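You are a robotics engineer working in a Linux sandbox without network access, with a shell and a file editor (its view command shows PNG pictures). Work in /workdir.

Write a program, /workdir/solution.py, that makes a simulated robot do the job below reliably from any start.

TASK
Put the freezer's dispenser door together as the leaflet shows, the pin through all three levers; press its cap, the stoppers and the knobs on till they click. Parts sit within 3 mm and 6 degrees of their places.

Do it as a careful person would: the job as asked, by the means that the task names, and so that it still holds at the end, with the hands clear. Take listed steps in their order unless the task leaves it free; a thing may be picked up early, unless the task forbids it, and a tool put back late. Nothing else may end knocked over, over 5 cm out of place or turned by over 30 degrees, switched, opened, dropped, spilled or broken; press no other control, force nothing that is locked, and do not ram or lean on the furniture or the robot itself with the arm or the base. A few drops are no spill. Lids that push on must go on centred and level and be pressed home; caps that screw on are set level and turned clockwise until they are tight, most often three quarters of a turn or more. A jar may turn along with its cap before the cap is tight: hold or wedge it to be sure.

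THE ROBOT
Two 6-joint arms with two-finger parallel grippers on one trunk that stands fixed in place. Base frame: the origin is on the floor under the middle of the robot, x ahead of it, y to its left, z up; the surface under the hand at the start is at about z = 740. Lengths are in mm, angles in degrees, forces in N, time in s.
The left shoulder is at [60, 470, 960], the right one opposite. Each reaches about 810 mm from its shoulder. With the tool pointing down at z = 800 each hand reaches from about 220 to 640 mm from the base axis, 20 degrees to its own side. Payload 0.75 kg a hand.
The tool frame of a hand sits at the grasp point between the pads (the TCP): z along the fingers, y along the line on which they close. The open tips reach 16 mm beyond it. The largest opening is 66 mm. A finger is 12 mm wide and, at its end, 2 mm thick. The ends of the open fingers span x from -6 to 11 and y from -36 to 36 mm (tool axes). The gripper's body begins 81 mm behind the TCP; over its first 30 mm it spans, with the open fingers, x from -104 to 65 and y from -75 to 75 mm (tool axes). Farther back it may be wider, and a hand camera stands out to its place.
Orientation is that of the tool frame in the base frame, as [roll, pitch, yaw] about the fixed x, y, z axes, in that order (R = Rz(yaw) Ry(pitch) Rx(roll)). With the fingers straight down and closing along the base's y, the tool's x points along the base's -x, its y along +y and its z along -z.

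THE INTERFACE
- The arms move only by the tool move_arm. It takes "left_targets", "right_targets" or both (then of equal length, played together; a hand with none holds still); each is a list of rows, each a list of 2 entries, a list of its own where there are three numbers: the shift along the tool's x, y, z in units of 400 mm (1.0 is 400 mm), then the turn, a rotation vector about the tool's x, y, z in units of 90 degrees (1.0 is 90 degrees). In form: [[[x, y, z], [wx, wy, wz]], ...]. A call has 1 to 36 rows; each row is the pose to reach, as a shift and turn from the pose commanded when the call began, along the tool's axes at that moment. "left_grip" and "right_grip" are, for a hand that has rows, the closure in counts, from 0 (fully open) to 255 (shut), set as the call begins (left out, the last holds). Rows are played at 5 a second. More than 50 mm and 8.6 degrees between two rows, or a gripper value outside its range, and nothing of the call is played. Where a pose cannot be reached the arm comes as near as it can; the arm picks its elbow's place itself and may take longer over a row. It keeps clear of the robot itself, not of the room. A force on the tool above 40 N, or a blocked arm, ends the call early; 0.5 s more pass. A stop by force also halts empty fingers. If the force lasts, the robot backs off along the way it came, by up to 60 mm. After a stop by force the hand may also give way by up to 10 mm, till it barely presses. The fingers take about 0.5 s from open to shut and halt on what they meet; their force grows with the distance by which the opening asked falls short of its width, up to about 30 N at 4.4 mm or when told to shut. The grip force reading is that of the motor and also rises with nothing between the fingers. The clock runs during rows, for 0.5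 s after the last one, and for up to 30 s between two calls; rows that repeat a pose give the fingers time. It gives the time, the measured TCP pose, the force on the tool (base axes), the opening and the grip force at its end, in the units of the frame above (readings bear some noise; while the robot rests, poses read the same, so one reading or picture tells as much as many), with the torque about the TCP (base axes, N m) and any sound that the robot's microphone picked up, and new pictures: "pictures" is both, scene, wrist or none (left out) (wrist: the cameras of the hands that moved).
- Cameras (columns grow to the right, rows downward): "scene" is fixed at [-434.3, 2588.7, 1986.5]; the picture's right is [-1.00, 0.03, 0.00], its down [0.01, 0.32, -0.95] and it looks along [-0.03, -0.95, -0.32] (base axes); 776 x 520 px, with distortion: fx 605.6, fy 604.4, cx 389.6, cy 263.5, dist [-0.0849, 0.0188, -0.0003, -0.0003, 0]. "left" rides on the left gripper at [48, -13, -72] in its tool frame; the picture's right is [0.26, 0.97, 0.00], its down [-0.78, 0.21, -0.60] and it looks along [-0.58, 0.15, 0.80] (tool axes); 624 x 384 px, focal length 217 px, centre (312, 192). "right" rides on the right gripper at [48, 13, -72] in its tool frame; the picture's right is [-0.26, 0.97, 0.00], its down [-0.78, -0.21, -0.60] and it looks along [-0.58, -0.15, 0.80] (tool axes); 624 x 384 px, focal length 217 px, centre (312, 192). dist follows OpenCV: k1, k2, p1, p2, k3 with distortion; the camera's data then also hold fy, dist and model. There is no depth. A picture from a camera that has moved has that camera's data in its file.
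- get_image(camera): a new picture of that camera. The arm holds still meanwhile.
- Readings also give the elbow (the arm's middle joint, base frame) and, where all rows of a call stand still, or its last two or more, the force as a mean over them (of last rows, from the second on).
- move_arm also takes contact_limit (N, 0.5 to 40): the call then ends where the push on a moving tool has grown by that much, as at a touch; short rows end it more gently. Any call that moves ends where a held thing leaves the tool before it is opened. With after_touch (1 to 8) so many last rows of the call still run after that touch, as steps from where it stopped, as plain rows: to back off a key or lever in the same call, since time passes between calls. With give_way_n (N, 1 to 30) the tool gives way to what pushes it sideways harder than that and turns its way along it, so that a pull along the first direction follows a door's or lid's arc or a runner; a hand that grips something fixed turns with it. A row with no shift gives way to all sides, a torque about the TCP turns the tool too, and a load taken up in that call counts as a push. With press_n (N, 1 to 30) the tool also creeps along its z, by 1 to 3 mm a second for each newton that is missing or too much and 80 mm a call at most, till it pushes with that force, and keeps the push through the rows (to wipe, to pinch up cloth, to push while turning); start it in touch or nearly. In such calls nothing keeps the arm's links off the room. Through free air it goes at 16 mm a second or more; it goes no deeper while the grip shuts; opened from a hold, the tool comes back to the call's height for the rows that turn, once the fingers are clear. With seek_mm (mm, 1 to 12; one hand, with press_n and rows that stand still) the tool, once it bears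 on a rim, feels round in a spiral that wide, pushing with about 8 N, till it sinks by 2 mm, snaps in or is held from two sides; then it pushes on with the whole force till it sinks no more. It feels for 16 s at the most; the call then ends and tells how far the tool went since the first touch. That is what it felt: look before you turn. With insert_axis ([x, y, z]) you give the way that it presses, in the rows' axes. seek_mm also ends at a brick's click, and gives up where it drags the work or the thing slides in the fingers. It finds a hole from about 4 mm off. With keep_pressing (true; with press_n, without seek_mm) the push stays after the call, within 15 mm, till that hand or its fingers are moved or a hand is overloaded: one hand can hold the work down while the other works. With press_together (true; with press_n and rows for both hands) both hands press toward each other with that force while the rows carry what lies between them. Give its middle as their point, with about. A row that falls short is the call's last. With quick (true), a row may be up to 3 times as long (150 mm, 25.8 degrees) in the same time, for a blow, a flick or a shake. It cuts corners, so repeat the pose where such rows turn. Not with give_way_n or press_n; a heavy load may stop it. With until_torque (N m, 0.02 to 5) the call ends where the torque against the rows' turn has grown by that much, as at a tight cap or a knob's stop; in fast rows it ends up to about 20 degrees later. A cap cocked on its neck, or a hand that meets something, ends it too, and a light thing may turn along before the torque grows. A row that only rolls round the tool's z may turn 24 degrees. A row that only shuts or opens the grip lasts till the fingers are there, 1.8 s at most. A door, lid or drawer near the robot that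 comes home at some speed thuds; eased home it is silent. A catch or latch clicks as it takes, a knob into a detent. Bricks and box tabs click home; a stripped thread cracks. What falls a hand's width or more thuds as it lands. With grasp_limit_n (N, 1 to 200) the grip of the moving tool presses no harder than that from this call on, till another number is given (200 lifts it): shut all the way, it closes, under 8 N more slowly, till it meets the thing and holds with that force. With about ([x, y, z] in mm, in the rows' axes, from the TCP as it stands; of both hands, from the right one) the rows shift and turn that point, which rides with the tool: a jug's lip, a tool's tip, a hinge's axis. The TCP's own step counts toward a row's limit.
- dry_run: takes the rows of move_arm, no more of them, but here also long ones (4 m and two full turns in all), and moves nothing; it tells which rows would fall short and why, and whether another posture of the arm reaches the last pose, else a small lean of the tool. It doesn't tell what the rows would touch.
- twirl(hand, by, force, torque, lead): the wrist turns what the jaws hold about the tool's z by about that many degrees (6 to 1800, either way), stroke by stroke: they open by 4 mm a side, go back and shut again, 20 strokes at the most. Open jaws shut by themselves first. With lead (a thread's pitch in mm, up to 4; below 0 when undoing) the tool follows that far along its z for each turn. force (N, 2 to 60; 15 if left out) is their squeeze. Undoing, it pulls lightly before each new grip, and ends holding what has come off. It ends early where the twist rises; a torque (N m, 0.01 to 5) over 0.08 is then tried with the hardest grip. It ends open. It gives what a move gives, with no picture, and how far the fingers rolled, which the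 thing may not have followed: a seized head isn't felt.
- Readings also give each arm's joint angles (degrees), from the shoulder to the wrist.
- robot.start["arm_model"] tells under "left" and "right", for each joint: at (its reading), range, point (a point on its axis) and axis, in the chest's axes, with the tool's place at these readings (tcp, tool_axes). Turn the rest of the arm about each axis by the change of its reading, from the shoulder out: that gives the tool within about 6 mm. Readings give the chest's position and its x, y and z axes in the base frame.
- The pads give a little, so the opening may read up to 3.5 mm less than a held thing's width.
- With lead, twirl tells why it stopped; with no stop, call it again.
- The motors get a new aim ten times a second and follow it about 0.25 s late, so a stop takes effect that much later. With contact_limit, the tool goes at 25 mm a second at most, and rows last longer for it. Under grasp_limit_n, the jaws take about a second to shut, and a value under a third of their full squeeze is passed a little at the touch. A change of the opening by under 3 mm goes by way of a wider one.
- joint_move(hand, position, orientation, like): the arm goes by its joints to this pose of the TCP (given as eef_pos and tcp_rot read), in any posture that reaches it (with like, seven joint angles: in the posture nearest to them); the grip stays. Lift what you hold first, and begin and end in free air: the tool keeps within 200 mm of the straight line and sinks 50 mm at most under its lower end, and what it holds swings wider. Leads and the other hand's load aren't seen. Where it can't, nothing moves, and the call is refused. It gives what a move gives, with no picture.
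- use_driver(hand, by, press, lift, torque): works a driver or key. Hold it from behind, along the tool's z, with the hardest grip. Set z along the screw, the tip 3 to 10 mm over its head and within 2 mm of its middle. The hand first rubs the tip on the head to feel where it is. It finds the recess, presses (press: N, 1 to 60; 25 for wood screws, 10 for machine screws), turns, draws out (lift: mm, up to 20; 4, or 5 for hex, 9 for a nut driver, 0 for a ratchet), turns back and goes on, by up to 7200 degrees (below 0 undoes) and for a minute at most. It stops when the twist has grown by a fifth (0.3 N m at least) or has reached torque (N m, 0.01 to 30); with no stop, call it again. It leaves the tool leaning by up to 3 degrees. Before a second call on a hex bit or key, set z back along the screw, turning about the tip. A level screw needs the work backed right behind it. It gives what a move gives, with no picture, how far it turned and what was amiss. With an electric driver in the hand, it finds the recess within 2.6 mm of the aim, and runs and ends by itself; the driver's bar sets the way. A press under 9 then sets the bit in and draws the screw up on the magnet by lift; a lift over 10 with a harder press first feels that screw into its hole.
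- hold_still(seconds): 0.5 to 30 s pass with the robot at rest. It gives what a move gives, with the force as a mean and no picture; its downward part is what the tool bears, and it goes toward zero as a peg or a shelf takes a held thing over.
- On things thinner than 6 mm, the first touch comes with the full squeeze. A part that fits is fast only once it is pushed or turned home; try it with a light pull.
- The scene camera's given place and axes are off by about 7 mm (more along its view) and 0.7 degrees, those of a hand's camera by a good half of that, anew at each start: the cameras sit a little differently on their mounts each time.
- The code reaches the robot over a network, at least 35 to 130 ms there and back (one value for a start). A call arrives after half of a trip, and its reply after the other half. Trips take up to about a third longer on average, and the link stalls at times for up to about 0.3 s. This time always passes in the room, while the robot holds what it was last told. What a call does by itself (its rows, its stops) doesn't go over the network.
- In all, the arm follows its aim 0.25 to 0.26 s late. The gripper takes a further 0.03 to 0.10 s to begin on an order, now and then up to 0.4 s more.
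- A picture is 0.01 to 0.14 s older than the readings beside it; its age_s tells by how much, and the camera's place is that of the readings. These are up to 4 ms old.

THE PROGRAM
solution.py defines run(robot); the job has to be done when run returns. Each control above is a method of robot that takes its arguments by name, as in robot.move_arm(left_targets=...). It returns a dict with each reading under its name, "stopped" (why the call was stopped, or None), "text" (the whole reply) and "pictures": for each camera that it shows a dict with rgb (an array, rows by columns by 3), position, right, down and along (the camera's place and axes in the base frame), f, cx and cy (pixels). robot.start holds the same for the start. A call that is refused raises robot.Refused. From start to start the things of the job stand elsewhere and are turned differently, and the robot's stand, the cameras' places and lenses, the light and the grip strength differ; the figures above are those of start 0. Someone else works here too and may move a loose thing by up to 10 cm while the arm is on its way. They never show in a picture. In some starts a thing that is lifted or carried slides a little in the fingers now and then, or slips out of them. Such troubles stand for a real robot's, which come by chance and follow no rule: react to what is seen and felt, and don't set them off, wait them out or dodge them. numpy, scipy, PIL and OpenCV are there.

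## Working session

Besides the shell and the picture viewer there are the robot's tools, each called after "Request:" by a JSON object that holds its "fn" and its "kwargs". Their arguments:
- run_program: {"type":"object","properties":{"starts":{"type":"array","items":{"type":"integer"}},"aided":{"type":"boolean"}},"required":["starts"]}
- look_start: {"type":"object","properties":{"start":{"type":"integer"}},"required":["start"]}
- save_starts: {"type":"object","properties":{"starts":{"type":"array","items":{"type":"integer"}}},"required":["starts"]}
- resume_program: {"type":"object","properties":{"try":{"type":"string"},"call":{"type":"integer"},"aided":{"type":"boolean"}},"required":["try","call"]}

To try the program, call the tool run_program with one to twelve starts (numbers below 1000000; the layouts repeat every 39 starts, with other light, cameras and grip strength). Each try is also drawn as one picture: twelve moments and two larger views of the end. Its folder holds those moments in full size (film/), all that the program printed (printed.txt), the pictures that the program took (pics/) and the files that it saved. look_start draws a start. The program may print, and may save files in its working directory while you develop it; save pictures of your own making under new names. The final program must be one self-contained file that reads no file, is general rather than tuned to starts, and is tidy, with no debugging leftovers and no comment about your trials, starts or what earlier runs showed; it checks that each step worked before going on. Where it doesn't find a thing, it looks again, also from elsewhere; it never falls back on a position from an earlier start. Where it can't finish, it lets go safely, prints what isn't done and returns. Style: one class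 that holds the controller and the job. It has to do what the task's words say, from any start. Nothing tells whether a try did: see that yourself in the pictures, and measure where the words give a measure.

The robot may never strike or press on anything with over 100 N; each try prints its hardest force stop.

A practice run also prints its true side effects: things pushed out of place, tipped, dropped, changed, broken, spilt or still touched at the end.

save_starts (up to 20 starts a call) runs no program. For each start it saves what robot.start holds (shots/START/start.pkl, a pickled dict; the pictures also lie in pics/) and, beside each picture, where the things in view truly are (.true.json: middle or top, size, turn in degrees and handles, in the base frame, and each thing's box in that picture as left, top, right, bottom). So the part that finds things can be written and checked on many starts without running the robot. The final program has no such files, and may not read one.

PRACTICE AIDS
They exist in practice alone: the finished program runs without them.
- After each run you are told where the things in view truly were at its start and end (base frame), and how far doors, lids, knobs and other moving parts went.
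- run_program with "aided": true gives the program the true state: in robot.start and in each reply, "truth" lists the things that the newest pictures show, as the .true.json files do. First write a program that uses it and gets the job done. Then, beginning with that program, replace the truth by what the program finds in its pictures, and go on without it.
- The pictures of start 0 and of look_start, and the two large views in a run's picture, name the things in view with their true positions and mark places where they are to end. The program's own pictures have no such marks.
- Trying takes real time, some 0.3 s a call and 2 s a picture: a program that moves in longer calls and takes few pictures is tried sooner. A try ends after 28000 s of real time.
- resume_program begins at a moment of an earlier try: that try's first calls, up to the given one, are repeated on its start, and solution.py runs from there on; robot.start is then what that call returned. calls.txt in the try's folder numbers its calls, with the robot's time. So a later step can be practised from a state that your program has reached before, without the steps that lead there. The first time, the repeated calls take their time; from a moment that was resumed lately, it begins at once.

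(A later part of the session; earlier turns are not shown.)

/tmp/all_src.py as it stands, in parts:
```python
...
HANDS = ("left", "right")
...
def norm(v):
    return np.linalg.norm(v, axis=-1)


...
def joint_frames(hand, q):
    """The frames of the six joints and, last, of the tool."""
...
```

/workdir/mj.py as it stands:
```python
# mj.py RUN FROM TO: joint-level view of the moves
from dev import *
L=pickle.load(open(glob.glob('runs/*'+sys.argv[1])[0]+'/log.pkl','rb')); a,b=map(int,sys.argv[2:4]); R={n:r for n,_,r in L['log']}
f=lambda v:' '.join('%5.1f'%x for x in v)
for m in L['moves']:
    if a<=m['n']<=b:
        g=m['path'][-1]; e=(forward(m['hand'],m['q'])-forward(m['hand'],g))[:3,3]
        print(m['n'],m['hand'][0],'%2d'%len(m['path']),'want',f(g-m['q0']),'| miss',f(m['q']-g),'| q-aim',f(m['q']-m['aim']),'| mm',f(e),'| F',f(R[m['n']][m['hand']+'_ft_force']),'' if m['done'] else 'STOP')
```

```bash
cd /workdir && grep -v "cand\|BEST" runs/028_start136/notes.txt | tail -60 | cut -c1-170;  grep -v "joints allow" runs/028_start136/texts.txt | cut -c1-220 | tail
```

```text
[496] push 0 10.62 [-6.6, -3.3, -0.3] [ -0.4 -10.6  -0.2]
[497] push 0 7.84 [-9.0, -7.9, 1.2] [ 0.4 -7.8 -0.4]
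[498] push 4 7.84 [3.6, -3.3, -4.0] [ 0.2 -7.8 -0.4]
[499] push 8 7.97 [7.3, -8.2, -1.9] [ 0.1 -8.  -0.5]
[500] push 12 7.97 [-7.6, -18.8, 2.0] [ 0.2 -8.  -0.4]
[501] push 16 8.09 [-8.2, -22.5, 1.3] [ 0.3 -8.1 -0.5]
[507] door right False
[507] door left True [-0.6 -0.1  0.1  0.2 -0.   0. ] 2.03
[507] fit steel 0.48 158.37 0.25 [0.3 0.6 0.5 0.4 0.  0.1]
[515] door right False
[515] door left True [-0.2 -0.1  0.   0.1 -0.   0. ] 0.51
[515] fit steel 0.49 163.92 0.03 [-1.   0.2 -0.1  0.1  0.2 -0. ]
[515] lined [ 0.4 -4.5  0.1]
[516] push 0 7.37 [-8.1, -2.8, 1.2] [ 0.4 -7.4  0.5]
[517] push 0 3.32 [-6.9, -1.8, -0.5] [ 0.5 -3.3  0.6]
[518] push 0 0.19 [-6.4, -0.8, -0.3] [ 0.1 -0.2  1. ]
[520] push 0 86.68 [-8.3, -2.9, -0.5] [  1.4 -86.7   1.1]
[521] push 0 76.57 [-5.7, -1.6, -0.7] [  1.2 -76.6   0.9]
[522] push 0 66.67 [-7.4, -3.1, -1.2] [  0.9 -66.7   0.6]
[523] push 0 56.56 [-9.5, -2.2, -0.4] [  1.1 -56.6   0.1]
[524] push 0 46.85 [-7.4, -2.6, -0.6] [  0.5 -46.9   0.4]
[525] push 0 37.25 [-8.9, -2.8, -1.0] [  0.5 -37.2   1.3]
[526] push 0 27.86 [-5.7, -3.2, -0.4] [  0.1 -27.9   0.8]
[527] push 0 18.57 [-8.8, -3.1, -0.2] [  0.7 -18.6   0.4]
[528] push 0 8.56 [-9.2, -3.7, -0.6] [ 1.  -8.6  0.6]
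[529] push 0 8.03 [-10.8, -8.8, 1.5] [ 1.3 -8.   0.4]
[530] push 4 7.73 [9.1, -3.4, -3.8] [ 0.6 -7.7  0.8]
[531] push 8 7.63 [-9.2, -14.5, 1.4] [ 0.7 -7.6  0.9]
[532] push 12 7.62 [-10.8, -19.7, 0.7] [ 0.8 -7.6  0.8]
[533] push 16 7.64 [6.4, -15.2, -5.3] [ 0.5 -7.6  0.8]
[535] RECOVER
[541] door right False
[541] door left True [-0.2 -0.2 -0.2  0.2 -0.   0.1] 1.43
[541] fit steel 0.51 164.05 0.7 [ 0.8  0.3 -1.5  0.3 -0.5  0.1]
[547] door right False
[547] door left True [-0.1  0.  -0.   0.2 -0.1  0.2] 0.76
[547] fit steel 0.51 163.06 0.1 [ 0.1  0.  -0.6  0.  -0.   0. ]
[548] lined [ 0.5 -3.6 -0.3]
[549] push 0 7.03 [-4.7, -1.0, -0.6] [-1.  -7.  -0.7]
[550] push 0 3.29 [-5.1, -1.4, -1.3] [-0.7 -3.3 -0.6]
[551] push 0 0.75 [-4.3, -1.4, -0.1] [-1.  -0.8 -0.3]
[552] push 0 0.65 [-7.3, -1.6, 0.0] [-0.8 -0.7 -0.5]
[553] push 4 -8.0 [-2.7, -1.4, -0.9] [-2.7  8.   0.1]
[555] push 0 76.22 [-6.4, -1.7, -0.4] [ -1.1 -76.2  -0.4]
[556] push 0 66.29 [-6.7, -1.4, -0.7] [ -0.2 -66.3  -0.7]
[557] push 0 56.66 [-4.9, -2.4, -0.3] [ -1.4 -56.7  -0.3]
[558] push 0 46.53 [-6.5, -0.9, -0.7] [ -0.6 -46.5  -1. ]
[559] push 0 37.21 [-6.2, -2.7, -0.2] [ -0.5 -37.2  -0.9]
[560] push 0 28.6 [-5.3, -2.7, -0.5] [ -0.5 -28.6  -0.8]
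[561] push 0 19.9 [-7.1, -3.5, 1.9] [ -0.3 -19.9  -0.7]
[562] push 0 10.18 [-5.9, -3.1, -0.1] [ -0.8 -10.2  -0.5]
[563] push 0 6.32 [-9.0, -7.2, 2.6] [-0.2 -6.3 -0.3]
[564] push 4 6.31 [-7.1, -9.5, 1.4] [-0.2 -6.3 -0.2]
[565] push 8 6.41 [0.8, -10.0, -0.5] [-0.2 -6.4 -0.3]
[566] push 12 6.42 [0.8, -14.3, -1.3] [-0.2 -6.4 -0.4]
[567] push 16 6.53 [-3.4, -20.2, -2.3] [-0.1 -6.5 -0.3]
[569] RECOVER
[571] RECOVER
[573] RECOVER
[575] RECOVER
[282] TEXT heard: snap
[313] TEXT heard: snap
```

```bash
cd /workdir && export OMP_NUM_THREADS=1; python mj.py 028_start143 63 75;  python mj.py 028_start143 133 146; python mj.py 028_start143 309 319; grep -v "joints allow\|stops so far" runs/028_start143/texts.txt | cut -c1-200; sed -n '314,318p' runs/028_start143/calls.txt | cut -c1-600; cat blk4.py; ls runs/028_start136/
```

```text
63 l 10 want -22.3  22.6 -48.3   9.0  -3.4 -32.3 | miss  -0.3  -0.2   1.5  -0.4  -0.1   0.7 | q-aim  -0.0   0.7   2.2   0.1  -0.1   0.8 | mm  -5.4  -2.0  -7.7 | F  -5.3   4.4  -1.4 
65 l  3 want   0.2   3.0  -2.5   1.2  -1.1  -2.0 | miss   0.0   0.1   0.4   0.0   0.4   0.2 | q-aim  -0.4   1.1   1.1   0.5   0.4   0.2 | mm  -2.3   0.6  -5.1 | F -11.9   7.7   0.2 
66 l  1 want  -0.0  -0.1  -0.4  -0.0  -0.4  -0.2 | miss  -0.0   0.1  -0.3   0.2   0.4  -0.2 | q-aim  -0.1   2.8   0.7   0.7   0.6  -0.1 | mm  -0.9  -0.3  -0.0 | F  -0.4  -0.9  -4.3 
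67 l  5 want   0.0   3.9   0.3  -0.2  -3.1   0.2 | miss  -0.0  -2.2   0.2  -0.0  -0.1  -0.3 | q-aim  -0.0  -1.1   1.0   0.5   0.1  -0.2 | mm   2.8  -1.7  27.1 | F -15.2   9.1   5.3 
68 l  3 want   0.0   2.2  -0.2   0.0   0.1   0.3 | miss   0.0  -2.3   0.1  -0.2   0.1   0.2 | q-aim  -0.0  -1.7   1.0   0.4   0.4   0.2 | mm   2.6  -1.9  29.4 | F -23.7  14.2   8.1 
69 l  1 want   0.0   0.0   0.0   0.0   0.0   0.0 | miss  -0.0  -0.1  -1.4   0.5   0.7  -1.0 | q-aim  -0.1   1.9  -1.0   1.1   1.0  -1.0 | mm   0.8  -1.6   9.7 | F   4.4  -1.9  -0.2 
70 l  6 want   0.0   3.9   1.4  -0.4  -1.8   0.8 | miss   0.0  -3.2   2.0  -1.0  -0.6   1.2 | q-aim  -0.0  -2.1   2.8  -0.5  -0.4   1.3 | mm   2.0  -1.5  29.1 | F -25.6  14.9   6.9 
71 l  3 want  -0.0   3.2  -2.0   1.0   0.6  -1.2 | miss  -0.0  -3.6   1.2  -0.4  -0.2   0.6 | q-aim  -0.1  -2.9   2.3   0.0  -0.1   0.8 | mm   3.3  -2.3  38.3 | F -31.6  19.0   9.4 
72 l  4 want   0.0   3.6  -1.2   0.4   0.2  -0.6 | miss   0.0  -3.7   0.1  -0.3  -0.3   0.4 | q-aim  -0.0  -3.3   1.4   0.1  -0.2   0.7 | mm   6.2  -3.5  47.1 | F -18.1  11.0  10.0 
74 l  5 want  -0.0   3.7  -0.1   0.3   0.3  -0.4 | miss  -0.0  -3.6  -0.8   1.0   0.3  -1.0 | q-aim  -0.0   0.8   0.4   0.7   0.2  -0.2 | mm   6.6  -3.2  49.5 | F   1.0  -0.9  -0.4 STOP
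75 l 11 want  17.3 -12.3  26.3  -5.3  25.7  36.8 | miss   0.4   1.1  -0.5   0.5   0.1  -0.6 | q-aim   0.0   2.6   0.0   0.8   0.1  -0.3 | mm   1.7   5.0  -9.5 | F  10.1  -2.4  -4.2 
133 l  3 want   0.4   1.5   1.6  -1.2  -2.8   1.1 | miss  -0.0   0.9  -0.7   0.9   0.9  -1.0 | q-aim  -0.4   1.4  -0.4   1.3   0.8  -1.0 | mm  -1.6   1.0  -9.3 | F  -4.2   2.3   0.0 
134 l  1 want   0.0  -0.9   0.7  -0.9  -0.9   1.0 | miss  -0.0   0.3  -0.2   0.5   0.5  -0.7 | q-aim  -0.0   3.2  -0.4   1.0   0.5  -0.9 | mm  -0.9   0.5  -3.4 | F  13.7  -8.3  -3.9 
135 l  1 want   0.0  -0.3   0.2  -0.5  -0.5   0.7 | miss  -0.0   0.1   0.1   0.0   0.4  -0.1 | q-aim  -0.0   3.2  -0.1   0.6   0.6  -0.4 | mm  -1.5   0.2  -2.3 | F  13.8  -8.5  -4.3 
136 l  1 want   0.0  -0.1  -0.1  -0.0  -0.4   0.1 | miss   0.0  -0.6  -0.6   0.4   0.3  -0.2 | q-aim  -0.0   2.5   0.2   1.0   0.5  -0.6 | mm   1.2  -0.3  11.6 | F  -5.9   3.6  -3.2 
137 l  2 want  -0.0   0.6   0.6  -0.4  -0.3   0.2 | miss  -0.0   0.8   1.4  -0.2  -0.4   0.4 | q-aim  -0.1   2.0   1.0   0.4  -0.1   0.0 | mm  -2.5   2.0 -19.2 | F   3.3  -3.9  -2.3 
138 l  2 want   0.0  -0.8  -1.4   0.2   0.4  -0.4 | miss   0.0   0.1  -0.4  -0.1   0.2   0.1 | q-aim  -0.0   3.2   0.4   0.6   0.5  -0.2 | mm   0.1  -0.3   1.3 | F  -2.3   1.7  -3.5 
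139 l  5 want  -0.0   3.9   0.4   0.1  -2.9  -0.1 | miss   0.1  -1.8   0.6  -0.5   0.0   1.0 | q-aim   0.0  -0.3   1.3   0.1   0.3   0.6 | mm   1.4  -0.9  19.9 | F -19.5  11.9   2.9 
140 l  2 want  -0.1   1.8  -0.6   0.5  -0.0  -1.0 | miss   0.0  -1.7   0.3  -0.2  -0.0   0.5 | q-aim   0.3  -0.6   1.1   0.3   0.2   0.2 | mm   1.8  -1.3  20.3 | F  -9.9   6.4   3.2 
141 l  1 want   0.0   0.0   0.0   0.0   0.0   0.0 | miss   0.0  -0.1   1.2  -0.8  -0.1   1.0 | q-aim  -0.0   2.2   1.4  -0.1   0.2   0.7 | mm  -2.6   0.7  -6.1 | F  14.1  -8.2  -5.4 
142 l  4 want  -0.0   3.3  -1.5   1.0  -0.9  -1.4 | miss   0.0  -3.2   1.0  -0.5  -0.1   0.9 | q-aim  -0.0  -1.7   1.7   0.1   0.1   0.6 | mm   3.0  -1.8  33.8 | F -25.4  14.6   7.0 
143 l  4 want  -0.0   3.2  -1.0   0.5   0.1  -0.9 | miss   0.0  -3.2   0.2  -0.5  -0.1   0.6 | q-aim   0.4  -2.1   1.1   0.1   0.2   0.3 | mm   4.4  -3.2  39.9 | F -23.5  15.0   7.9 
145 l  4 want  -0.0   3.2  -0.2   0.5   0.1  -0.6 | miss   0.0  -3.7  -1.5   0.7   0.9  -0.3 | q-aim  -0.0   1.5   0.7   0.5   0.2  -0.1 | mm   6.0  -4.3  55.0 | F   2.2  -1.9  -2.1 STOP
146 l 22 want  44.0 -11.4  25.2  -4.3  27.7  37.0 | miss   0.5  -0.2   0.8   0.0  -0.5   0.4 | q-aim   0.1   0.5   0.8   0.5  -0.2   0.3 | mm  -1.3   5.8  -3.1 | F   0.7  -0.2   0.1 
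310 r  2 want  -1.0   3.0  -2.2  -1.2  -1.0   0.4 | miss  -0.1   0.1  -0.1   0.9   0.2  -0.4 | q-aim   0.2   0.3   1.4   0.6  -0.0  -0.5 | mm  -0.8  -0.0  -1.4 | F  -6.0  -3.6   2.3 
311 r  1 want   0.1  -0.1   0.1  -0.9  -0.2   0.4 | miss   0.1   0.1  -0.1   0.4   0.4   0.4 | q-aim  -0.1   2.0   0.5   0.2   0.3   0.2 | mm  -1.4   0.5  -1.0 | F   4.1   2.3  -2.1 
312 r  1 want  -0.1  -0.1   0.1  -0.4  -0.4  -0.4 | miss   0.1  -0.2   0.1  -0.1   0.1   0.8 | q-aim   0.4   1.8   0.6  -0.2   0.0   0.6 | mm  -0.5   0.2   1.2 | F   6.8   3.2  -2.5 
313 r  3 want  -1.2   4.3  -3.7  -0.1  -1.1  -1.3 | miss   0.1  -0.2   0.2  -0.2  -0.1   0.7 | q-aim   0.4   0.1   1.7  -0.2  -0.1   0.7 | mm  -0.7   0.4   1.0 | F  -3.9  -1.8   2.7 
314 r  1 want  -0.1   0.2  -0.2   0.2   0.1  -0.7 | miss   0.1   0.2  -0.2  -0.4  -0.1   0.7 | q-aim   0.4   0.4   1.3  -0.4  -0.1   0.8 | mm   0.8   0.7  -0.6 | F  -5.7  -3.2   1.3 
319 r 17 want -20.6 -57.8  39.8  38.2  34.6 -56.0 | miss  -0.3   0.4  -0.4  -0.0  -0.0  -0.1 | q-aim   0.0   1.1   0.2  -0.2  -0.1   0.1 | mm   2.2  -1.4   0.3 | F   5.0   0.4   0.0 
[73] TEXT stopped in row 7 (left hand): the force on the tool passed its limit at 40 N (the readings are from after the stop); the commanded pose is now the measured one
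[144] TEXT stopped in row 6 (left hand): the force on the tool passed its limit at 40 N (the readings are from after the stop); the commanded pose is now the measured one
[336] TEXT heard: thud, thud, thud
[337] TEXT heard: thud
[581] TEXT heard: snap
[631] TEXT heard: snap
314 720.0 s move_arm
315 721.2 s move_arm
316 723.3 s move_arm
317 724.1 s joint_move
318 725.0 s joint_move
# blk4.py RUN CP N...: model gap of the hand at logged calls
import sys; A_=sys.argv[1:]; sys.argv=['x']
from fake import *
d=glob.glob('runs/*'+A_[0])[0]; L=pickle.load(open(d+'/log.pkl','rb'))
S=pickle.load(open('shots/%d/start.pkl'%(int(d.split('start')[-1])%39),'rb')); F=Fake(S); j=F.job=Off(F); restore(j,glob.glob(d+'/cp_'+A_[1]+'*')[0])
for n in map(int,A_[2:]):
    m=[m for m in L['moves'] if m['n']==n][0]; arm=j.arms[HANDS.index(m['hand'])]; arm.slack=np.eye(4); w=[r for k,_,r in L['log'] if k==n][0][arm.hand+'_grip_width']
    for name,q in (('got',m['q']),('want',m['path'][-1])):
        T=j.tool(arm,q); P=hand_cloud(arm.mount,w,3); W=apply(T,P); out=[]
        for t in j.things:
            c=clearance(t.shape,apply(inv(t.pose),W)); k=c.argmin()
            if c[k]<20: out.append('%s %.1f tool%s door%s'%(NAMES.get(id(t.shape),'b'),c[k],P[k].round(),(W[k]-j.door.pose[:3,3]).round()))
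        print(n,name,(T[:3,3]-j.door.pose[:3,3]).round(),out)
calls.txt
cp_map_53.pkl
cp_step0_153.pkl
cp_step1_193.pkl
cp_step2_243.pkl
cp_step3_286.pkl
cp_step4_317.pkl
cp_step5_356.pkl
cp_step6_389.pkl
cp_step7_443.pkl
film
film.png
log.pkl
notes.txt
pics
printed.txt
solution.py
texts.txt
```

View /workdir/runs/028_start136/film.png

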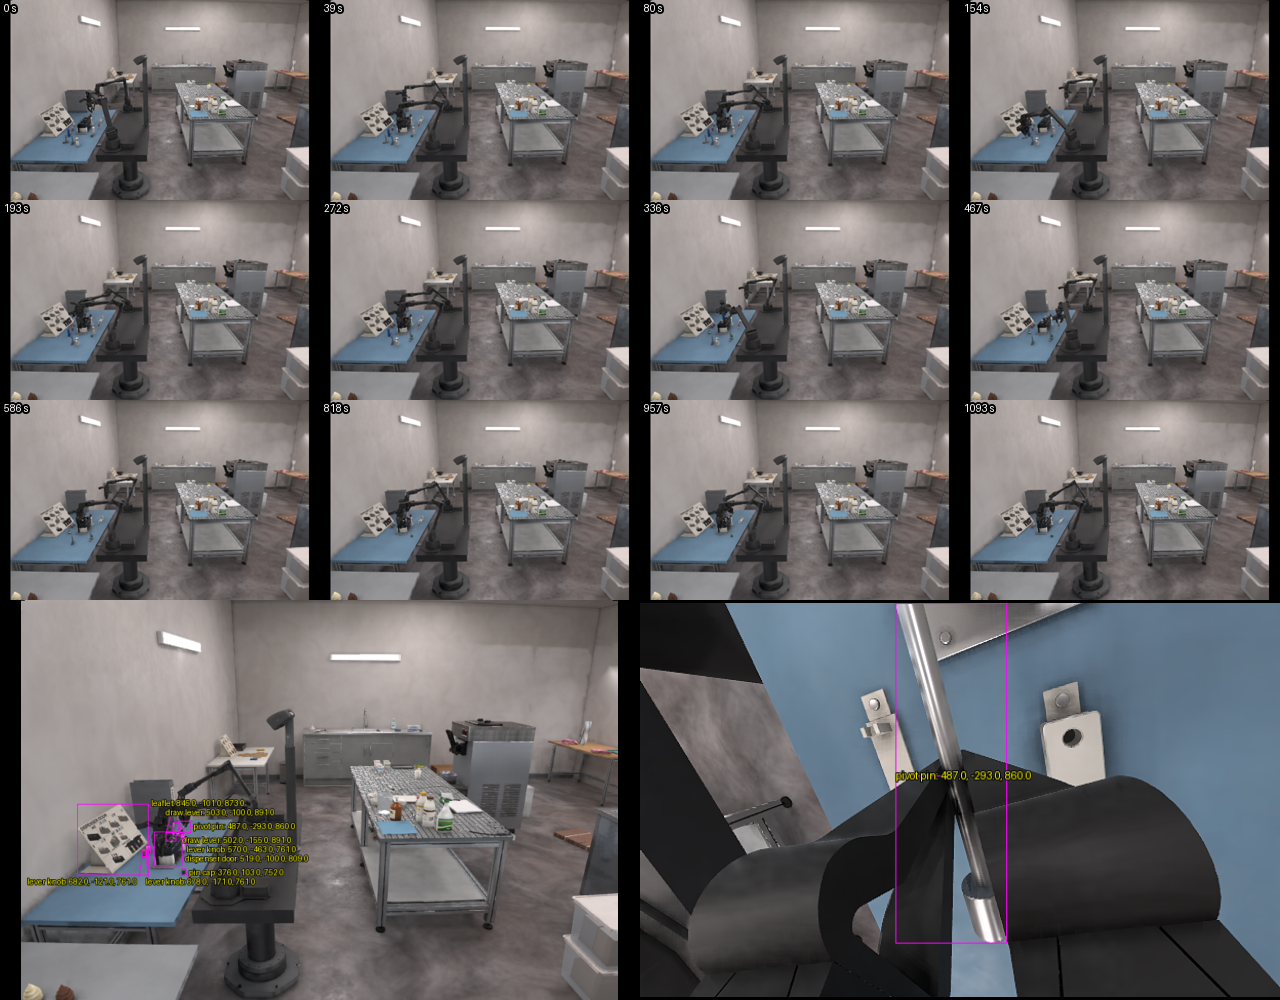

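```bash
cd /workdir && export OMP_NUM_THREADS=1; grep -v "cand\|BEST" runs/028_start136/notes.txt | awk -F'[][]' '$2>=440 && $2<=497' | cut -c1-170; python blk4.py 028_start136 step7 497 501 529 563; python mj.py 028_start136 494 503; python - <<'EOF'
import pickle
L=pickle.load(open('/workdir/runs/028_start136/log.pkl','rb'))
for p in L['pics']:
    if p['n']>440: print(p['n'],p['hand'],[(t['name'][:9],t['centre'],t.get('yaw'),t.get('tilt')) for t in p['truth'] if t['name'] in('pivot pin','draw lever')])
EOF
```

```text
[443] door right True [ 0.4  0.1  0.1  0.   0.2 -0.1] 1.42
[443] fit steel 0.51 170.47 0.76 [-0.3 -0.5 -0.  -0.3  0.4  0.3]
[443] RESULT right lever [-0.3 -0.5 -0.  -0.3  0.4  0.3] False
[443] PLAN steel right 4.4 [ 400.6 -228. ] tilt 19.79 lean -0.08 head -89.51 gap 10.37 [  0.2 -15.2  42.3]
[446] fit steel 0.57 115.71 0.31 [-0.1 -0.9 -1.   0.3 -0.1 -0. ]
[450] GRIP 5.9 [ 0.1 -0.8  0.4 -0.1  0.1  0.1] [0.7, 0.6, 0.9] [  7.4  25.4 122.4  35.4  36.8  69.2]
[452] fit steel 0.4 37.0 2.86 [ 6.  -2.7  0.1 -0.9 -1.2  0.3]
[452] fit steel 0.61 43.0 19.81 [ 39.3  -5.3  10.3  -1.8 -15.2   0.6]
[456] door right True [-0.3 -0.4  0.8 -0.2  0.1 -0.1] 1.64
[456] door left True [ 0.8 -0.7 -0.5  0.1 -0.1  0. ] 6.42
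[456] fit steel 0.42 149.9 50.79 [-42.8   6.8   4.9   2.3  15.3   1. ]
[456] fit steel 0.44 147.48 12.34 [-44.1   2.5   6.6   0.4  16.2   1.6]
[460] door right False
[460] door left True [ 0.7 -0.5 -0.6  0.1 -0.2  0. ] 5.1
[460] fit steel 0.43 165.04 0.79 [-2.4  0.5 -1.5  0.2  1.   0. ]
[460] fit steel 0.44 163.67 0.65 [-2.4  0.5 -2.5  0.3  0.9  0.1]
[469] door right False
[469] door left True [ 0.8 -0.6 -0.6  0.1 -0.2 -0. ] 5.59
[469] fit steel 0.39 164.51 0.29 [-0.4  0.2 -0.9  0.2  0.1  0.1]
[469] fit steel 0.4 164.76 0.85 [ 0.3  1.  -2.5  0.7 -0.4  0.1]
[469] lined [ 0.8 -3.4  0.4]
[470] push 0 10.15 [-6.3, -4.0, -0.3] [  0.1 -10.1  -1.2]
[471] push 4 10.22 [-5.4, -8.3, 0.3] [  0.  -10.2  -0.9]
[472] push 8 9.43 [-1.2, -11.1, -1.8] [ 0.2 -9.4 -1. ]
[479] door right False
[479] door left True [-0.1  0.1 -0.1  0.1 -0.1  0.1] 0.57
[479] fit steel 0.47 162.14 1.29 [ 0.6 -0.2 -2.1  0.1 -0.5  0.1]
[483] door right False
[483] door left True [-0.2  0.1 -0.   0.2 -0.   0.1] 0.88
[483] fit steel 0.46 165.94 0.1 [-0.   0.2 -0.6  0.1 -0.  -0. ]
[483] fit steel 0.47 164.5 0.33 [ 0.1  0.7 -1.7  0.4 -0.1  0.1]
[483] lined [-0.3 -4.4 -0.5]
[484] push 0 6.86 [-3.2, -1.4, -2.3] [-0.  -6.9  0.9]
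[485] push 0 4.43 [-5.6, -2.3, -0.4] [ 0.3 -4.4 -0.4]
[486] push 0 3.42 [-5.0, -2.8, 1.4] [ 0.5 -3.4 -0.3]
[487] push 4 -7.06 [2.9, -0.6, -2.0] [-1.9  7.   0.4]
[489] push 0 78.39 [-6.6, -2.0, -0.4] [ -0.6 -78.4  -0.5]
[490] push 0 68.75 [-5.6, -3.3, 0.7] [ -0.2 -68.8  -0.6]
[491] push 0 58.72 [-6.7, -2.8, -0.2] [  0.  -58.7  -0.6]
[492] push 0 48.39 [-5.6, -2.6, -0.4] [ -0.3 -48.4  -0.7]
[493] push 0 38.97 [-5.1, -2.5, -1.4] [ -0.3 -39.   -0.8]
[494] push 0 28.83 [-6.2, -2.7, -1.9] [ -0.5 -28.8  -0.1]
[495] push 0 19.22 [-5.8, -2.6, -0.3] [  0.  -19.2  -0.5]
[496] push 0 10.62 [-6.6, -3.3, -0.3] [ -0.4 -10.6  -0.2]
[497] push 0 7.84 [-9.0, -7.9, 1.2] [ 0.4 -7.8 -0.4]
497 got [ -34. -113.   12.] ['door -0.1 tool[ 8.  4. 16.] door[ -31. -100.   -1.]']
497 want [ -34. -106.   12.] ['door 0.4 tool[ 8.  4. 16.] door[-31. -93.  -1.]', 'b 15.2 tool[ 58.   7. -66.] door[-16. -72.  91.]']
501 got [ -34. -113.   12.] ['door 0.1 tool[ 8.  4. 16.] door[ -31. -100.   -1.]']
501 want [ -34. -110.   12.] ['door 0.4 tool[ 8.  4. 16.] door[-31. -97.  -1.]', 'b 19.1 tool[ 58.   7. -66.] door[-16. -76.  91.]']
529 got [ -32. -113.   13.] ['door 0.9 tool[ 8.  4. 16.] door[ -35. -100.   -0.]', 'b 16.4 tool[ 16.  19. -20.] door[  -4. -104.   23.]']
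529 want [ -34. -105.   12.] ['door 0.5 tool[ 8.  4. 16.] door[-36. -92.  -1.]', 'b 11.6 tool[ 16.  19. -22.] door[ -4. -96.  24.]']
563 got [ -34. -113.   11.] ['door -0.0 tool[ 8.  4. 16.] door[ -31. -100.   -1.]']
563 want [ -33. -107.   12.] ['door 0.1 tool[ 8.  4. 16.] door[-31. -94.  -1.]', 'b 16.7 tool[ 58.   7. -66.] door[-16. -73.  91.]']
494 r  4 want   1.1   0.6  -1.4  -0.2   0.3   1.9 | miss   0.0  -0.0   0.1   0.1   0.1  -0.3 | q-aim  -0.4   0.5   1.0  -0.1   0.0  -0.3 | mm  -0.7   0.1  -0.0 | F  -6.2  -2.7  -1.9 
495 r  4 want   1.1   0.7  -1.3  -0.1   0.0   1.5 | miss  -0.1   0.0   0.1   0.1   0.0  -0.4 | q-aim  -0.4   0.6   1.0  -0.1  -0.1  -0.5 | mm  -0.1  -0.4  -0.5 | F  -5.8  -2.6  -0.3 
496 r  4 want   1.1   0.6  -1.3  -0.1   0.1   1.6 | miss  -0.2  -0.1   0.3   0.1  -0.1  -0.5 | q-aim  -0.5   0.4   1.3  -0.1  -0.1  -0.6 | mm  -0.4  -1.4  -0.2 | F  -6.6  -3.3  -0.3 
497 r  4 want   1.1   0.8  -1.4  -0.2   0.2   1.5 | miss  -0.7  -0.1   0.3  -0.3   0.5  -0.7 | q-aim  -1.1   0.4   1.3  -0.5   0.5  -0.7 | mm   0.3  -7.2  -0.3 | F  -9.0  -7.9   1.2 
498 r  2 want   0.3  -0.2   0.3   0.3  -0.6   0.1 | miss  -0.3   0.1  -0.2  -0.3   0.6  -0.2 | q-aim  -1.8   2.3   0.2  -1.5   0.7  -0.2 | mm   0.1  -3.0  -0.4 | F   3.6  -3.3  -4.0 
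499 r  2 want   0.3  -0.1   0.2   0.3  -0.6   0.2 | miss  -0.3  -0.2   0.4  -0.1  -0.1  -0.2 | q-aim  -2.9   2.0   0.9  -2.3   0.2  -0.2 | mm   0.0  -3.1  -0.5 | F   7.3  -8.2  -1.9 
500 r  2 want   0.3   0.1  -0.3   0.1   0.1   0.2 | miss  -0.3  -0.1   0.3  -0.1  -0.0  -0.1 | q-aim  -4.1   0.5   1.6  -3.3   0.4  -0.2 | mm   0.1  -3.0  -0.4 | F  -7.6 -18.8   2.0 
501 r  2 want   0.3   0.1  -0.3   0.1   0.0   0.1 | miss  -0.4  -0.0   0.2   0.2   0.2  -0.2 | q-aim  -5.3   0.7   1.6  -4.0   0.7  -0.3 | mm   0.2  -3.1  -0.5 | F  -8.2 -22.5   1.3 
502 r  1 want   0.0   0.0   0.0   0.0   0.0   0.0 | miss   0.0   0.1  -0.1   0.0   0.2  -0.1 | q-aim  -0.1   1.4   0.5  -0.2   0.1  -0.2 | mm  -0.1   0.2   0.0 | F   3.4   2.2  -0.4 
503 r 12 want -12.8  -5.5   9.9  -0.6   0.2 -13.3 | miss  -0.0   0.1   0.0   0.2  -0.3   0.3 | q-aim   0.2   2.1   0.3  -0.0  -0.3   0.2 | mm   0.7   0.5  -0.5 | F   6.4   2.3  -3.7 
443 right [('draw leve', [503.0, -101.0, 891.0], -90.0, 0), ('draw leve', [501.0, -46.0, 891.0], -91.0, 0), ('draw leve', [502.0, -156.0, 891.0], -90.0, 0), ('pivot pin', [395.0, -326.0, 762.0], 0.0, 90)]
446 right [('draw leve', [503.0, -101.0, 891.0], -90.0, 0), ('draw leve', [501.0, -46.0, 891.0], -91.0, 0), ('draw leve', [502.0, -156.0, 891.0], -90.0, 0), ('pivot pin', [395.0, -326.0, 762.0], 0.0, 90)]
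452 right [('draw leve', [503.0, -101.0, 891.0], -90.0, 0), ('draw leve', [501.0, -46.0, 891.0], -91.0, 0), ('draw leve', [502.0, -156.0, 891.0], -90.0, 0), ('pivot pin', [394.0, -326.0, 817.0], -1.0, 90)]
455 right [('draw leve', [503.0, -101.0, 891.0], -90.0, 0), ('draw leve', [501.0, -46.0, 891.0], -91.0, 0), ('draw leve', [502.0, -156.0, 891.0], -90.0, 0), ('pivot pin', [484.0, -292.0, 875.0], -125.0, 75)]
456 left [('draw leve', [503.0, -101.0, 891.0], -90.0, 0), ('draw leve', [501.0, -46.0, 891.0], -91.0, 0), ('draw leve', [502.0, -156.0, 891.0], -90.0, 0), ('pivot pin', [484.0, -292.0, 875.0], -125.0, 75)]
459 right [('draw leve', [503.0, -101.0, 891.0], -90.0, 0), ('draw leve', [501.0, -46.0, 891.0], -91.0, 0), ('draw leve', [502.0, -156.0, 891.0], -90.0, 0), ('pivot pin', [486.0, -274.0, 859.0], 178.0, 90)]
460 left [('draw leve', [503.0, -101.0, 891.0], -90.0, 0), ('draw leve', [501.0, -46.0, 891.0], -91.0, 0), ('draw leve', [502.0, -156.0, 891.0], -90.0, 0), ('pivot pin', [486.0, -274.0, 859.0], 178.0, 90)]
468 right [('draw leve', [503.0, -101.0, 891.0], -90.0, 0), ('draw leve', [501.0, -46.0, 891.0], -91.0, 0), ('draw leve', [502.0, -156.0, 891.0], -90.0, 0), ('pivot pin', [487.0, -276.0, 858.0], 173.0, 91)]
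469 left [('draw leve', [503.0, -101.0, 891.0], -90.0, 0), ('draw leve', [501.0, -46.0, 891.0], -91.0, 0), ('draw leve', [502.0, -156.0, 891.0], -90.0, 0), ('pivot pin', [487.0, -276.0, 858.0], 173.0, 91)]
478 right [('draw leve', [503.0, -100.0, 891.0], -90.0, 0), ('draw leve', [501.0, -45.0, 891.0], -91.0, 0), ('draw leve', [502.0, -155.0, 891.0], -90.0, 0), ('pivot pin', [487.0, -289.0, 857.0], 7.0, 91)]
479 left [('draw leve', [503.0, -100.0, 891.0], -90.0, 0), ('draw leve', [501.0, -45.0, 891.0], -91.0, 0), ('draw leve', [502.0, -155.0, 891.0], -90.0, 0), ('pivot pin', [487.0, -289.0, 857.0], 7.0, 91)]
482 right [('draw leve', [503.0, -100.0, 891.0], -90.0, 0), ('draw leve', [501.0, -45.0, 891.0], -91.0, 0), ('draw leve', [502.0, -155.0, 891.0], -90.0, 0), ('pivot pin', [486.0, -280.0, 857.0], 4.0, 91)]
483 left [('draw leve', [503.0, -100.0, 891.0], -90.0, 0), ('draw leve', [501.0, -45.0, 891.0], -91.0, 0), ('draw leve', [502.0, -155.0, 891.0], -90.0, 0), ('pivot pin', [486.0, -280.0, 857.0], 4.0, 91)]
506 right [('draw leve', [503.0, -100.0, 891.0], -90.0, 0), ('draw leve', [501.0, -45.0, 891.0], -91.0, 0), ('draw leve', [502.0, -155.0, 891.0], -91.0, 0), ('pivot pin', [487.0, -294.0, 857.0], 0.0, 90)]
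507 left [('draw leve', [503.0, -100.0, 891.0], -90.0, 0), ('draw leve', [501.0, -45.0, 891.0], -91.0, 0), ('draw leve', [502.0, -155.0, 891.0], -91.0, 0), ('pivot pin', [487.0, -294.0, 857.0], 0.0, 90)]
514 right [('draw leve', [503.0, -100.0, 891.0], -90.0, 0), ('draw leve', [501.0, -45.0, 891.0], -91.0, 0), ('draw leve', [502.0, -155.0, 891.0], -91.0, 0), ('pivot pin', [486.0, -280.0, 858.0], 0.0, 90)]
515 left [('draw leve', [503.0, -100.0, 891.0], -90.0, 0), ('draw leve', [501.0, -45.0, 891.0], -91.0, 0), ('draw leve', [502.0, -155.0, 891.0], -91.0, 0), ('pivot pin', [486.0, -280.0, 858.0], 0.0, 90)]
540 right [('draw leve', [503.0, -100.0, 891.0], -90.0, 0), ('draw leve', [501.0, -45.0, 891.0], -91.0, 0), ('draw leve', [502.0, -155.0, 891.0], -91.0, 0), ('pivot pin', [485.0, -290.0, 859.0], 3.0, 90)]
541 left [('draw leve', [503.0, -100.0, 891.0], -90.0, 0), ('draw leve', [501.0, -45.0, 891.0], -91.0, 0), ('draw leve', [502.0, -155.0, 891.0], -91.0, 0), ('pivot pin', [485.0, -290.0, 859.0], 3.0, 90)]
546 right [('draw leve', [503.0, -100.0, 891.0], -90.0, 0), ('draw leve', [501.0, -45.0, 891.0], -91.0, 0), ('draw leve', [502.0, -155.0, 891.0], -91.0, 0), ('pivot pin', [485.0, -281.0, 857.0], 1.0, 90)]
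547 left [('draw leve', [503.0, -100.0, 891.0], -90.0, 0), ('draw leve', [501.0, -45.0, 891.0], -91.0, 0), ('draw leve', [502.0, -155.0, 891.0], -91.0, 0), ('pivot pin', [485.0, -281.0, 857.0], 1.0, 90)]
```

```bash
cd /workdir && export OMP_NUM_THREADS=1; python blk4.py 028_start143 map_53 66 67 68 70 138 139 140; grep "FOUND" runs/028_start143/notes.txt | cut -c1-700 | sed -n '3,5p' | cut -c200-; python - <<'EOF'
import pickle
L=pickle.load(open('/workdir/runs/028_start143/log.pkl','rb'))
for p in L['pics']:
    if 300<p['n']<352: print(p['n'],p['hand'],[(t['centre'],t.get('yaw'),t.get('tilt')) for t in p['truth'] if t['name'] in('draw lever',) and t['centre'][1]<100])
for n,name,r in L['log']:
    if 313<=n<=319: print(n,name,r['right_grip_width'],r['right_finger_force'],r['right_eef_pos'])
EOF
sed -n '315,345p' runs/028_start143/calls.txt | tr '\n' ';'
```

```text
66 got [95. 41. 55.] []
66 want [96. 42. 55.] []
67 got [103.  43.  34.] []
67 want [100.  45.   8.] ['door 15.9 tool[ 57. -27. -76.] door[ 47. 128.   5.]']
68 got [103.  43.  37.] []
68 want [100.  45.   8.] ['door 15.9 tool[ 57. -27. -76.] door[ 47. 128.   5.]']
70 got [103.  45.  19.] []
70 want [101.  47. -10.] ['door 15.1 tool[ 57. -27. -76.] door[ 47. 129. -11.]']
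138 got [96. 42. 56.] []
138 want [96. 43. 55.] []
139 got [101.  45.  27.] []
139 want [100.  46.   8.] ['door 16.7 tool[ 57. -27. -76.] door[ 48. 129.   5.]']
140 got [102.  45.  28.] []
140 want [100.  46.   8.] ['door 16.7 tool[ 57. -27. -76.] door[ 48. 129.   5.]']
28,-107) knob(647,-43) knob(612,-392) leve(669,441) leve(378,408) leve(355,223)
13,-142) knob(647,-43) knob(612,-392) leve(378,409) leve(594,250)
13,-142) knob(648,-43) knob(612,-391) leve(377,408) leve(594,250)
306 right [([632.0, -264.0, 785.0], -91.0, 0)]
309 right [([632.0, -264.0, 785.0], -91.0, 0)]
322 left [([313.0, -442.0, 978.0], -83.0, 20)]
324 left [([312.0, -442.0, 978.0], -83.0, 20)]
326 left [([312.0, -442.0, 978.0], -83.0, 20)]
328 left [([312.0, -442.0, 978.0], -83.0, 20)]
330 left [([312.0, -443.0, 978.0], -83.0, 20)]
332 left [([312.0, -443.0, 978.0], -83.0, 20)]
334 left [([312.0, -443.0, 978.0], -83.0, 20)]
338 right [([450.0, -230.0, 21.0], -145.0, 102)]
340 right [([450.0, -230.0, 21.0], -145.0, 102)]
342 right [([450.0, -230.0, 21.0], -145.0, 102)]
344 right [([450.0, -230.0, 21.0], -145.0, 102)]
346 right [([450.0, -230.0, 21.0], -145.0, 102)]
348 right [([450.0, -230.0, 21.0], -145.0, 102)]
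350 right [([450.0, -230.0, 21.0], -145.0, 102)]
313 move_arm 24.1 0.0 [621.0, -264.9, 833.4]
314 move_arm 24.1 0.1 [622.5, -264.6, 831.8]
315 move_arm 10.8 29.7 [623.0, -264.8, 831.8]
316 move_arm 3.9 29.8 [620.7, -265.7, 881.4]
317 joint_move 3.9 30.2 [620.9, -265.6, 881.8]
318 joint_move 3.9 29.9 [621.0, -266.2, 882.2]
319 move_arm 3.9 29.7 [332.1, -443.7, 1020.0]
315 721.2 s move_arm;316 723.3 s move_arm;317 724.1 s joint_move;318 725.0 s joint_move;319 729.6 s move_arm;320 730.7 s move_arm;321 732.5 s move_arm;322 732.6 s get_image;323 734.9 s move_arm;324 735.0 s get_image;325 737.3 s move_arm;326 737.4 s get_image;327 740.1 s move_arm;328 740.2 s get_image;329 742.7 s move_arm;330 742.8 s get_image;331 745.5 s move_arm;332 745.6 s get_image;333 748.1 s move_arm;334 748.2 s get_image;335 752.2 s move_arm;336 753.4 s move_arm;337 755.2 s move_arm;338 755.3 s get_image;339 757.6 s move_arm;340 757.7 s get_image;341 760.0 s move_arm;342 760.1 s get_image;343 762.8 s move_arm;344 762.9 s get_image;345 765.5 s move_arm;
```

```bash
cd /workdir && export OMP_NUM_THREADS=1; cat > t.py <<'EOF'
from dev import *
L=pickle.load(open('runs/028_start143/log.pkl','rb')); R={n:r for n,_,r in L['log']}
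for m in L['moves']:
    if 63<=m['n']<=75 or 137<=m['n']<=145 or 206<=m['n']<=215:
        F=joint_frames(m['hand'],m['q']); print(m['n'],m['q'].round(1),'aim',m['aim'].round(1),'elbow',F[2][:3,3].round(),'wrist',F[3][:3,3].round(),'right',R[m['n']]['right_eef_pos'],R[m['n']]['right_elbow'])
w=[]
for d in sorted(glob.glob('runs/02[678]_*')):
    L=pickle.load(open(d+'/log.pkl','rb')); x=np.array([r[h+'_grip_width'] for n,_,r in L['log'] for h in HANDS if h+'_grip_width' in r]); w+=list(x[x<7])
print(np.histogram(w,np.arange(-1,7.1,.5)))
EOF
python t.py
```

```text
63 [-33.   61.6  32.7 -49.2  46.7  67.8] aim [-33.   60.9  30.5 -49.3  46.8  67. ] elbow [ 305.  311. 1050.] wrist [ 556.  148. 1027.] right [329.8, -444.6, 1021.2] [3.1, -477.2, 1258.3]
65 [-32.8  64.8  30.6 -48.   46.   66. ] aim [-32.4  63.7  29.5 -48.5  45.6  65.7] elbow [ 310.  309. 1034.] wrist [ 561.  148. 1006.] right [329.8, -444.6, 1021.2] [3.1, -477.2, 1258.3]
66 [-32.8  64.8  29.9 -47.8  46.   65.5] aim [-32.7  61.9  29.2 -48.5  45.5  65.7] elbow [ 309.  309. 1034.] wrist [ 561.  147. 1010.] right [329.8, -444.6, 1021.3] [3.1, -477.2, 1258.3]
67 [-32.8  66.4  30.4 -48.1  42.8  65.5] aim [-32.8  67.6  29.3 -48.6  42.7  65.7] elbow [ 311.  308. 1025.] wrist [562. 147. 990.] right [329.8, -444.6, 1021.3] [3.1, -477.2, 1258.3]
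68 [-32.8  66.3  30.2 -48.2  43.1  66. ] aim [-32.7  68.   29.3 -48.6  42.7  65.8] elbow [ 311.  308. 1026.] wrist [562. 147. 992.] right [329.8, -444.6, 1021.3] [3.1, -477.2, 1258.3]
69 [-32.8  66.3  28.8 -47.7  43.8  65. ] aim [-32.7  64.4  29.8 -48.7  42.8  66. ] elbow [ 311.  308. 1026.] wrist [ 562.  146. 1000.] right [329.8, -444.6, 1021.3] [3.1, -477.2, 1258.3]
70 [-32.8  66.9  32.1 -49.   41.3  67. ] aim [-32.7  69.1  29.3 -48.6  41.7  65.7] elbow [ 312.  308. 1023.] wrist [561. 148. 975.] right [329.8, -444.7, 1021.3] [3.1, -477.2, 1258.3]
71 [-32.8  66.5  31.4 -48.4  41.7  66.4] aim [-32.7  69.5  29.1 -48.4  41.8  65.6] elbow [ 311.  308. 1025.] wrist [561. 147. 984.] right [329.8, -444.7, 1021.3] [3.1, -477.2, 1258.3]
72 [-32.8  66.5  30.2 -48.3  41.6  66.2] aim [-32.7  69.8  28.9 -48.4  41.8  65.5] elbow [ 311.  308. 1025.] wrist [562. 147. 990.] right [329.8, -444.7, 1021.3] [3.1, -477.2, 1258.3]
74 [-32.8  66.6  29.4 -47.   42.2  64.8] aim [-32.7  65.8  28.9 -47.7  42.   65. ] elbow [ 311.  308. 1024.] wrist [562. 147. 993.] right [329.8, -444.7, 1021.4] [3.1, -477.2, 1258.3]
75 [-15.1  55.4  55.1 -51.8  68.  100.9] aim [-15.2  52.8  55.1 -52.6  67.9 101.3] elbow [ 331.  397. 1082.] wrist [602. 324. 977.] right [329.8, -444.7, 1021.4] [3.1, -477.2, 1258.3]
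137 [-32.7  65.2  32.1 -48.4  45.   67. ] aim [-32.7  63.2  31.  -48.9  45.2  67. ] elbow [ 310.  309. 1032.] wrist [561. 149. 994.] right [330.2, -444.2, 1020.1] [0.7, -476.1, 1258.2]
138 [-32.7  64.5  30.3 -48.3  45.7  66.7] aim [-32.7  61.3  29.9 -48.8  45.2  66.9] elbow [ 309.  310. 1035.] wrist [ 561.  148. 1010.] right [330.2, -444.2, 1020.1] [0.7, -476.1, 1258.2]
139 [-32.6  66.6  31.3 -48.7  42.8  67.5] aim [-32.6  66.9  30.  -48.8  42.5  66.9] elbow [ 312.  309. 1025.] wrist [562. 148. 984.] right [330.2, -444.3, 1020.1] [0.7, -476.1, 1258.2]
140 [-32.7  66.7  31.  -48.4  42.7  67. ] aim [-33.   67.3  29.9 -48.8  42.5  66.8] elbow [ 312.  308. 1024.] wrist [562. 148. 984.] right [330.2, -444.3, 1020.2] [0.7, -476.1, 1258.2]
141 [-32.7  66.6  32.2 -49.2  42.7  68. ] aim [-32.7  64.3  30.8 -49.1  42.5  67.3] elbow [ 312.  309. 1025.] wrist [561. 149. 979.] right [330.2, -444.3, 1020.2] [0.7, -476.1, 1258.2]
142 [-32.7  66.7  31.7 -48.7  41.7  67.5] aim [-32.6  68.4  30.  -48.8  41.5  66.9] elbow [ 312.  309. 1024.] wrist [562. 148. 980.] right [330.2, -444.3, 1020.2] [0.7, -476.1, 1258.2]
143 [-32.7  66.7  31.  -48.7  41.7  67.1] aim [-33.   68.8  29.8 -48.8  41.5  66.8] elbow [ 312.  308. 1024.] wrist [562. 148. 984.] right [330.1, -444.4, 1020.2] [0.7, -476.1, 1258.2]
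145 [-32.7  66.2  29.3 -47.5  42.7  66.3] aim [-32.7  64.8  28.6 -47.9  42.5  66.3] elbow [ 311.  309. 1026.] wrist [563. 147. 998.] right [330.1, -444.4, 1020.2] [0.7, -476.1, 1258.2]
206 [-33.3  62.2  37.  -49.7  40.9  65.2] aim [-32.9  61.3  35.4 -49.9  40.9  64.7] elbow [ 305.  309. 1047.] wrist [553. 147. 999.] right [327.0, -447.0, 1020.8] [0.9, -474.6, 1257.0]
207 [-33.3  61.6  37.1 -50.1  40.5  65.6] aim [-33.2  59.2  35.2 -49.8  40.8  64.6] elbow [ 304.  310. 1050.] wrist [ 552.  147. 1005.] right [327.0, -447.1, 1020.8] [0.9, -474.6, 1257.0]
208 [-33.2  65.9  36.5 -49.   38.2  64.6] aim [-33.2  65.   35.  -49.6  38.2  64.5] elbow [ 309.  307. 1028.] wrist [554. 146. 964.] right [327.0, -447.1, 1020.8] [0.9, -474.6, 1257.0]
209 [-33.2  67.6  36.1 -49.   37.9  64.2] aim [-33.2  66.4  35.8 -49.7  37.2  64.5] elbow [ 311.  306. 1019.] wrist [555. 146. 949.] right [326.9, -447.1, 1020.9] [0.9, -474.6, 1257.0]
210 [-33.3  67.5  36.2 -49.1  37.4  64.2] aim [-33.2  64.5  36.  -49.8  37.1  64.6] elbow [ 311.  305. 1020.] wrist [554. 146. 948.] right [326.9, -447.1, 1020.9] [0.9, -474.6, 1257.0]
211 [-33.2  67.5  36.4 -49.2  37.3  64.4] aim [-33.2  64.4  36.1 -49.8  37.1  64.7] elbow [ 311.  306. 1020.] wrist [554. 146. 948.] right [326.9, -447.2, 1020.9] [0.9, -474.6, 1257.0]
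212 [-32.1  64.2  42.4 -52.1  36.3  68.6] aim [-31.8  61.7  41.5 -52.8  36.2  69. ] elbow [ 311.  313. 1037.] wrist [554. 160. 951.] right [326.9, -447.2, 1020.9] [0.9, -474.6, 1257.0]
213 [-31.1  62.7  46.3 -55.4  35.9  73.2] aim [-30.7  59.8  45.8 -55.4  35.8  72.9] elbow [ 312.  318. 1045.] wrist [555. 172. 947.] right [326.9, -447.2, 1020.9] [0.9, -474.6, 1257.0]
214 [-29.9  60.5  50.3 -57.2  35.7  76.6] aim [-29.6  57.8  49.7 -57.7  35.6  76.4] elbow [ 312.  325. 1056.] wrist [555. 185. 949.] right [326.9, -447.2, 1020.9] [0.9, -474.6, 1257.0]
215 [-28.8  59.   53.4 -59.5  35.8  79.7] aim [-28.4  56.2  53.  -59.7  35.7  79.5] elbow [ 312.  331. 1064.] wrist [555. 197. 950.] right [326.9, -447.3, 1020.9] [0.9, -474.6, 1257.0]
(array([   0,    0, 1066,    0,    0,    0,    0,    0,    0,   13,    0,  112,    6,    2,    7,  152]), array([-1. , -0.5,  0. ,  0.5,  1. ,  1.5,  2. ,  2.5,  3. ,  3.5,  4. ,  4.5,  5. ,  5.5,  6. ,  6.5,  7. ]))
```

```bash
cd /workdir && export OMP_NUM_THREADS=1; cat > t.py <<'EOF'
from dev import *
import os
rows=[]
for d in sorted(glob.glob('runs/02[1-8]_*')):
    if not os.path.exists(d+'/log.pkl'): continue
    L=pickle.load(open(d+'/log.pkl','rb'))
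    for m in L['moves']:
        if m['q'][1]>62: rows.append((d[5:],m['n'],m['hand'],m['q'],m['q']-m['aim'],norm(m['force']),m['held']))
pickle.dump(rows,open('/tmp/q2.pkl','wb'))
print(len(rows))
for r in rows:
    if r[4][1]<-0.5 and r[4][2]>0.2 and r[5]==0: print(r[0],r[1],r[2],r[3].round(1),r[4].round(1),r[6])
for h in HANDS:
    Q=np.array([r[3] for r in rows if r[2]==h]); print(h,[(w,round(Q[(Q[:,0]>=w)&(Q[:,0]<w+5),1].max(initial=0),1)) for w in range(-70,70,5) if ((Q[:,0]>=w)&(Q[:,0]<w+5)).any()])
EOF
python t.py 2>&1 | sed 's/np.float64//g'
```

```text
AttributeError: 'NoneType' object has no attribute 'conjugate'

The above exception was the direct cause of the following exception:

Traceback (most recent call last):
  File "/workdir/t.py", line 8, in <module>
    if m['q'][1]>62: rows.append((d[5:],m['n'],m['hand'],m['q'],m['q']-m['aim'],norm(m['force']),m['held']))
                                                                                ~~~~^^^^^^^^^^^^
  File "/tmp/all_src.py", line 20, in norm
    return np.linalg.norm(v, axis=-1)
           ~~~~~~~~~~~~~~^^^^^^^^^^^^
TypeError: loop of ufunc does not support argument 0 of type NoneType which has no callable conjugate method
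```

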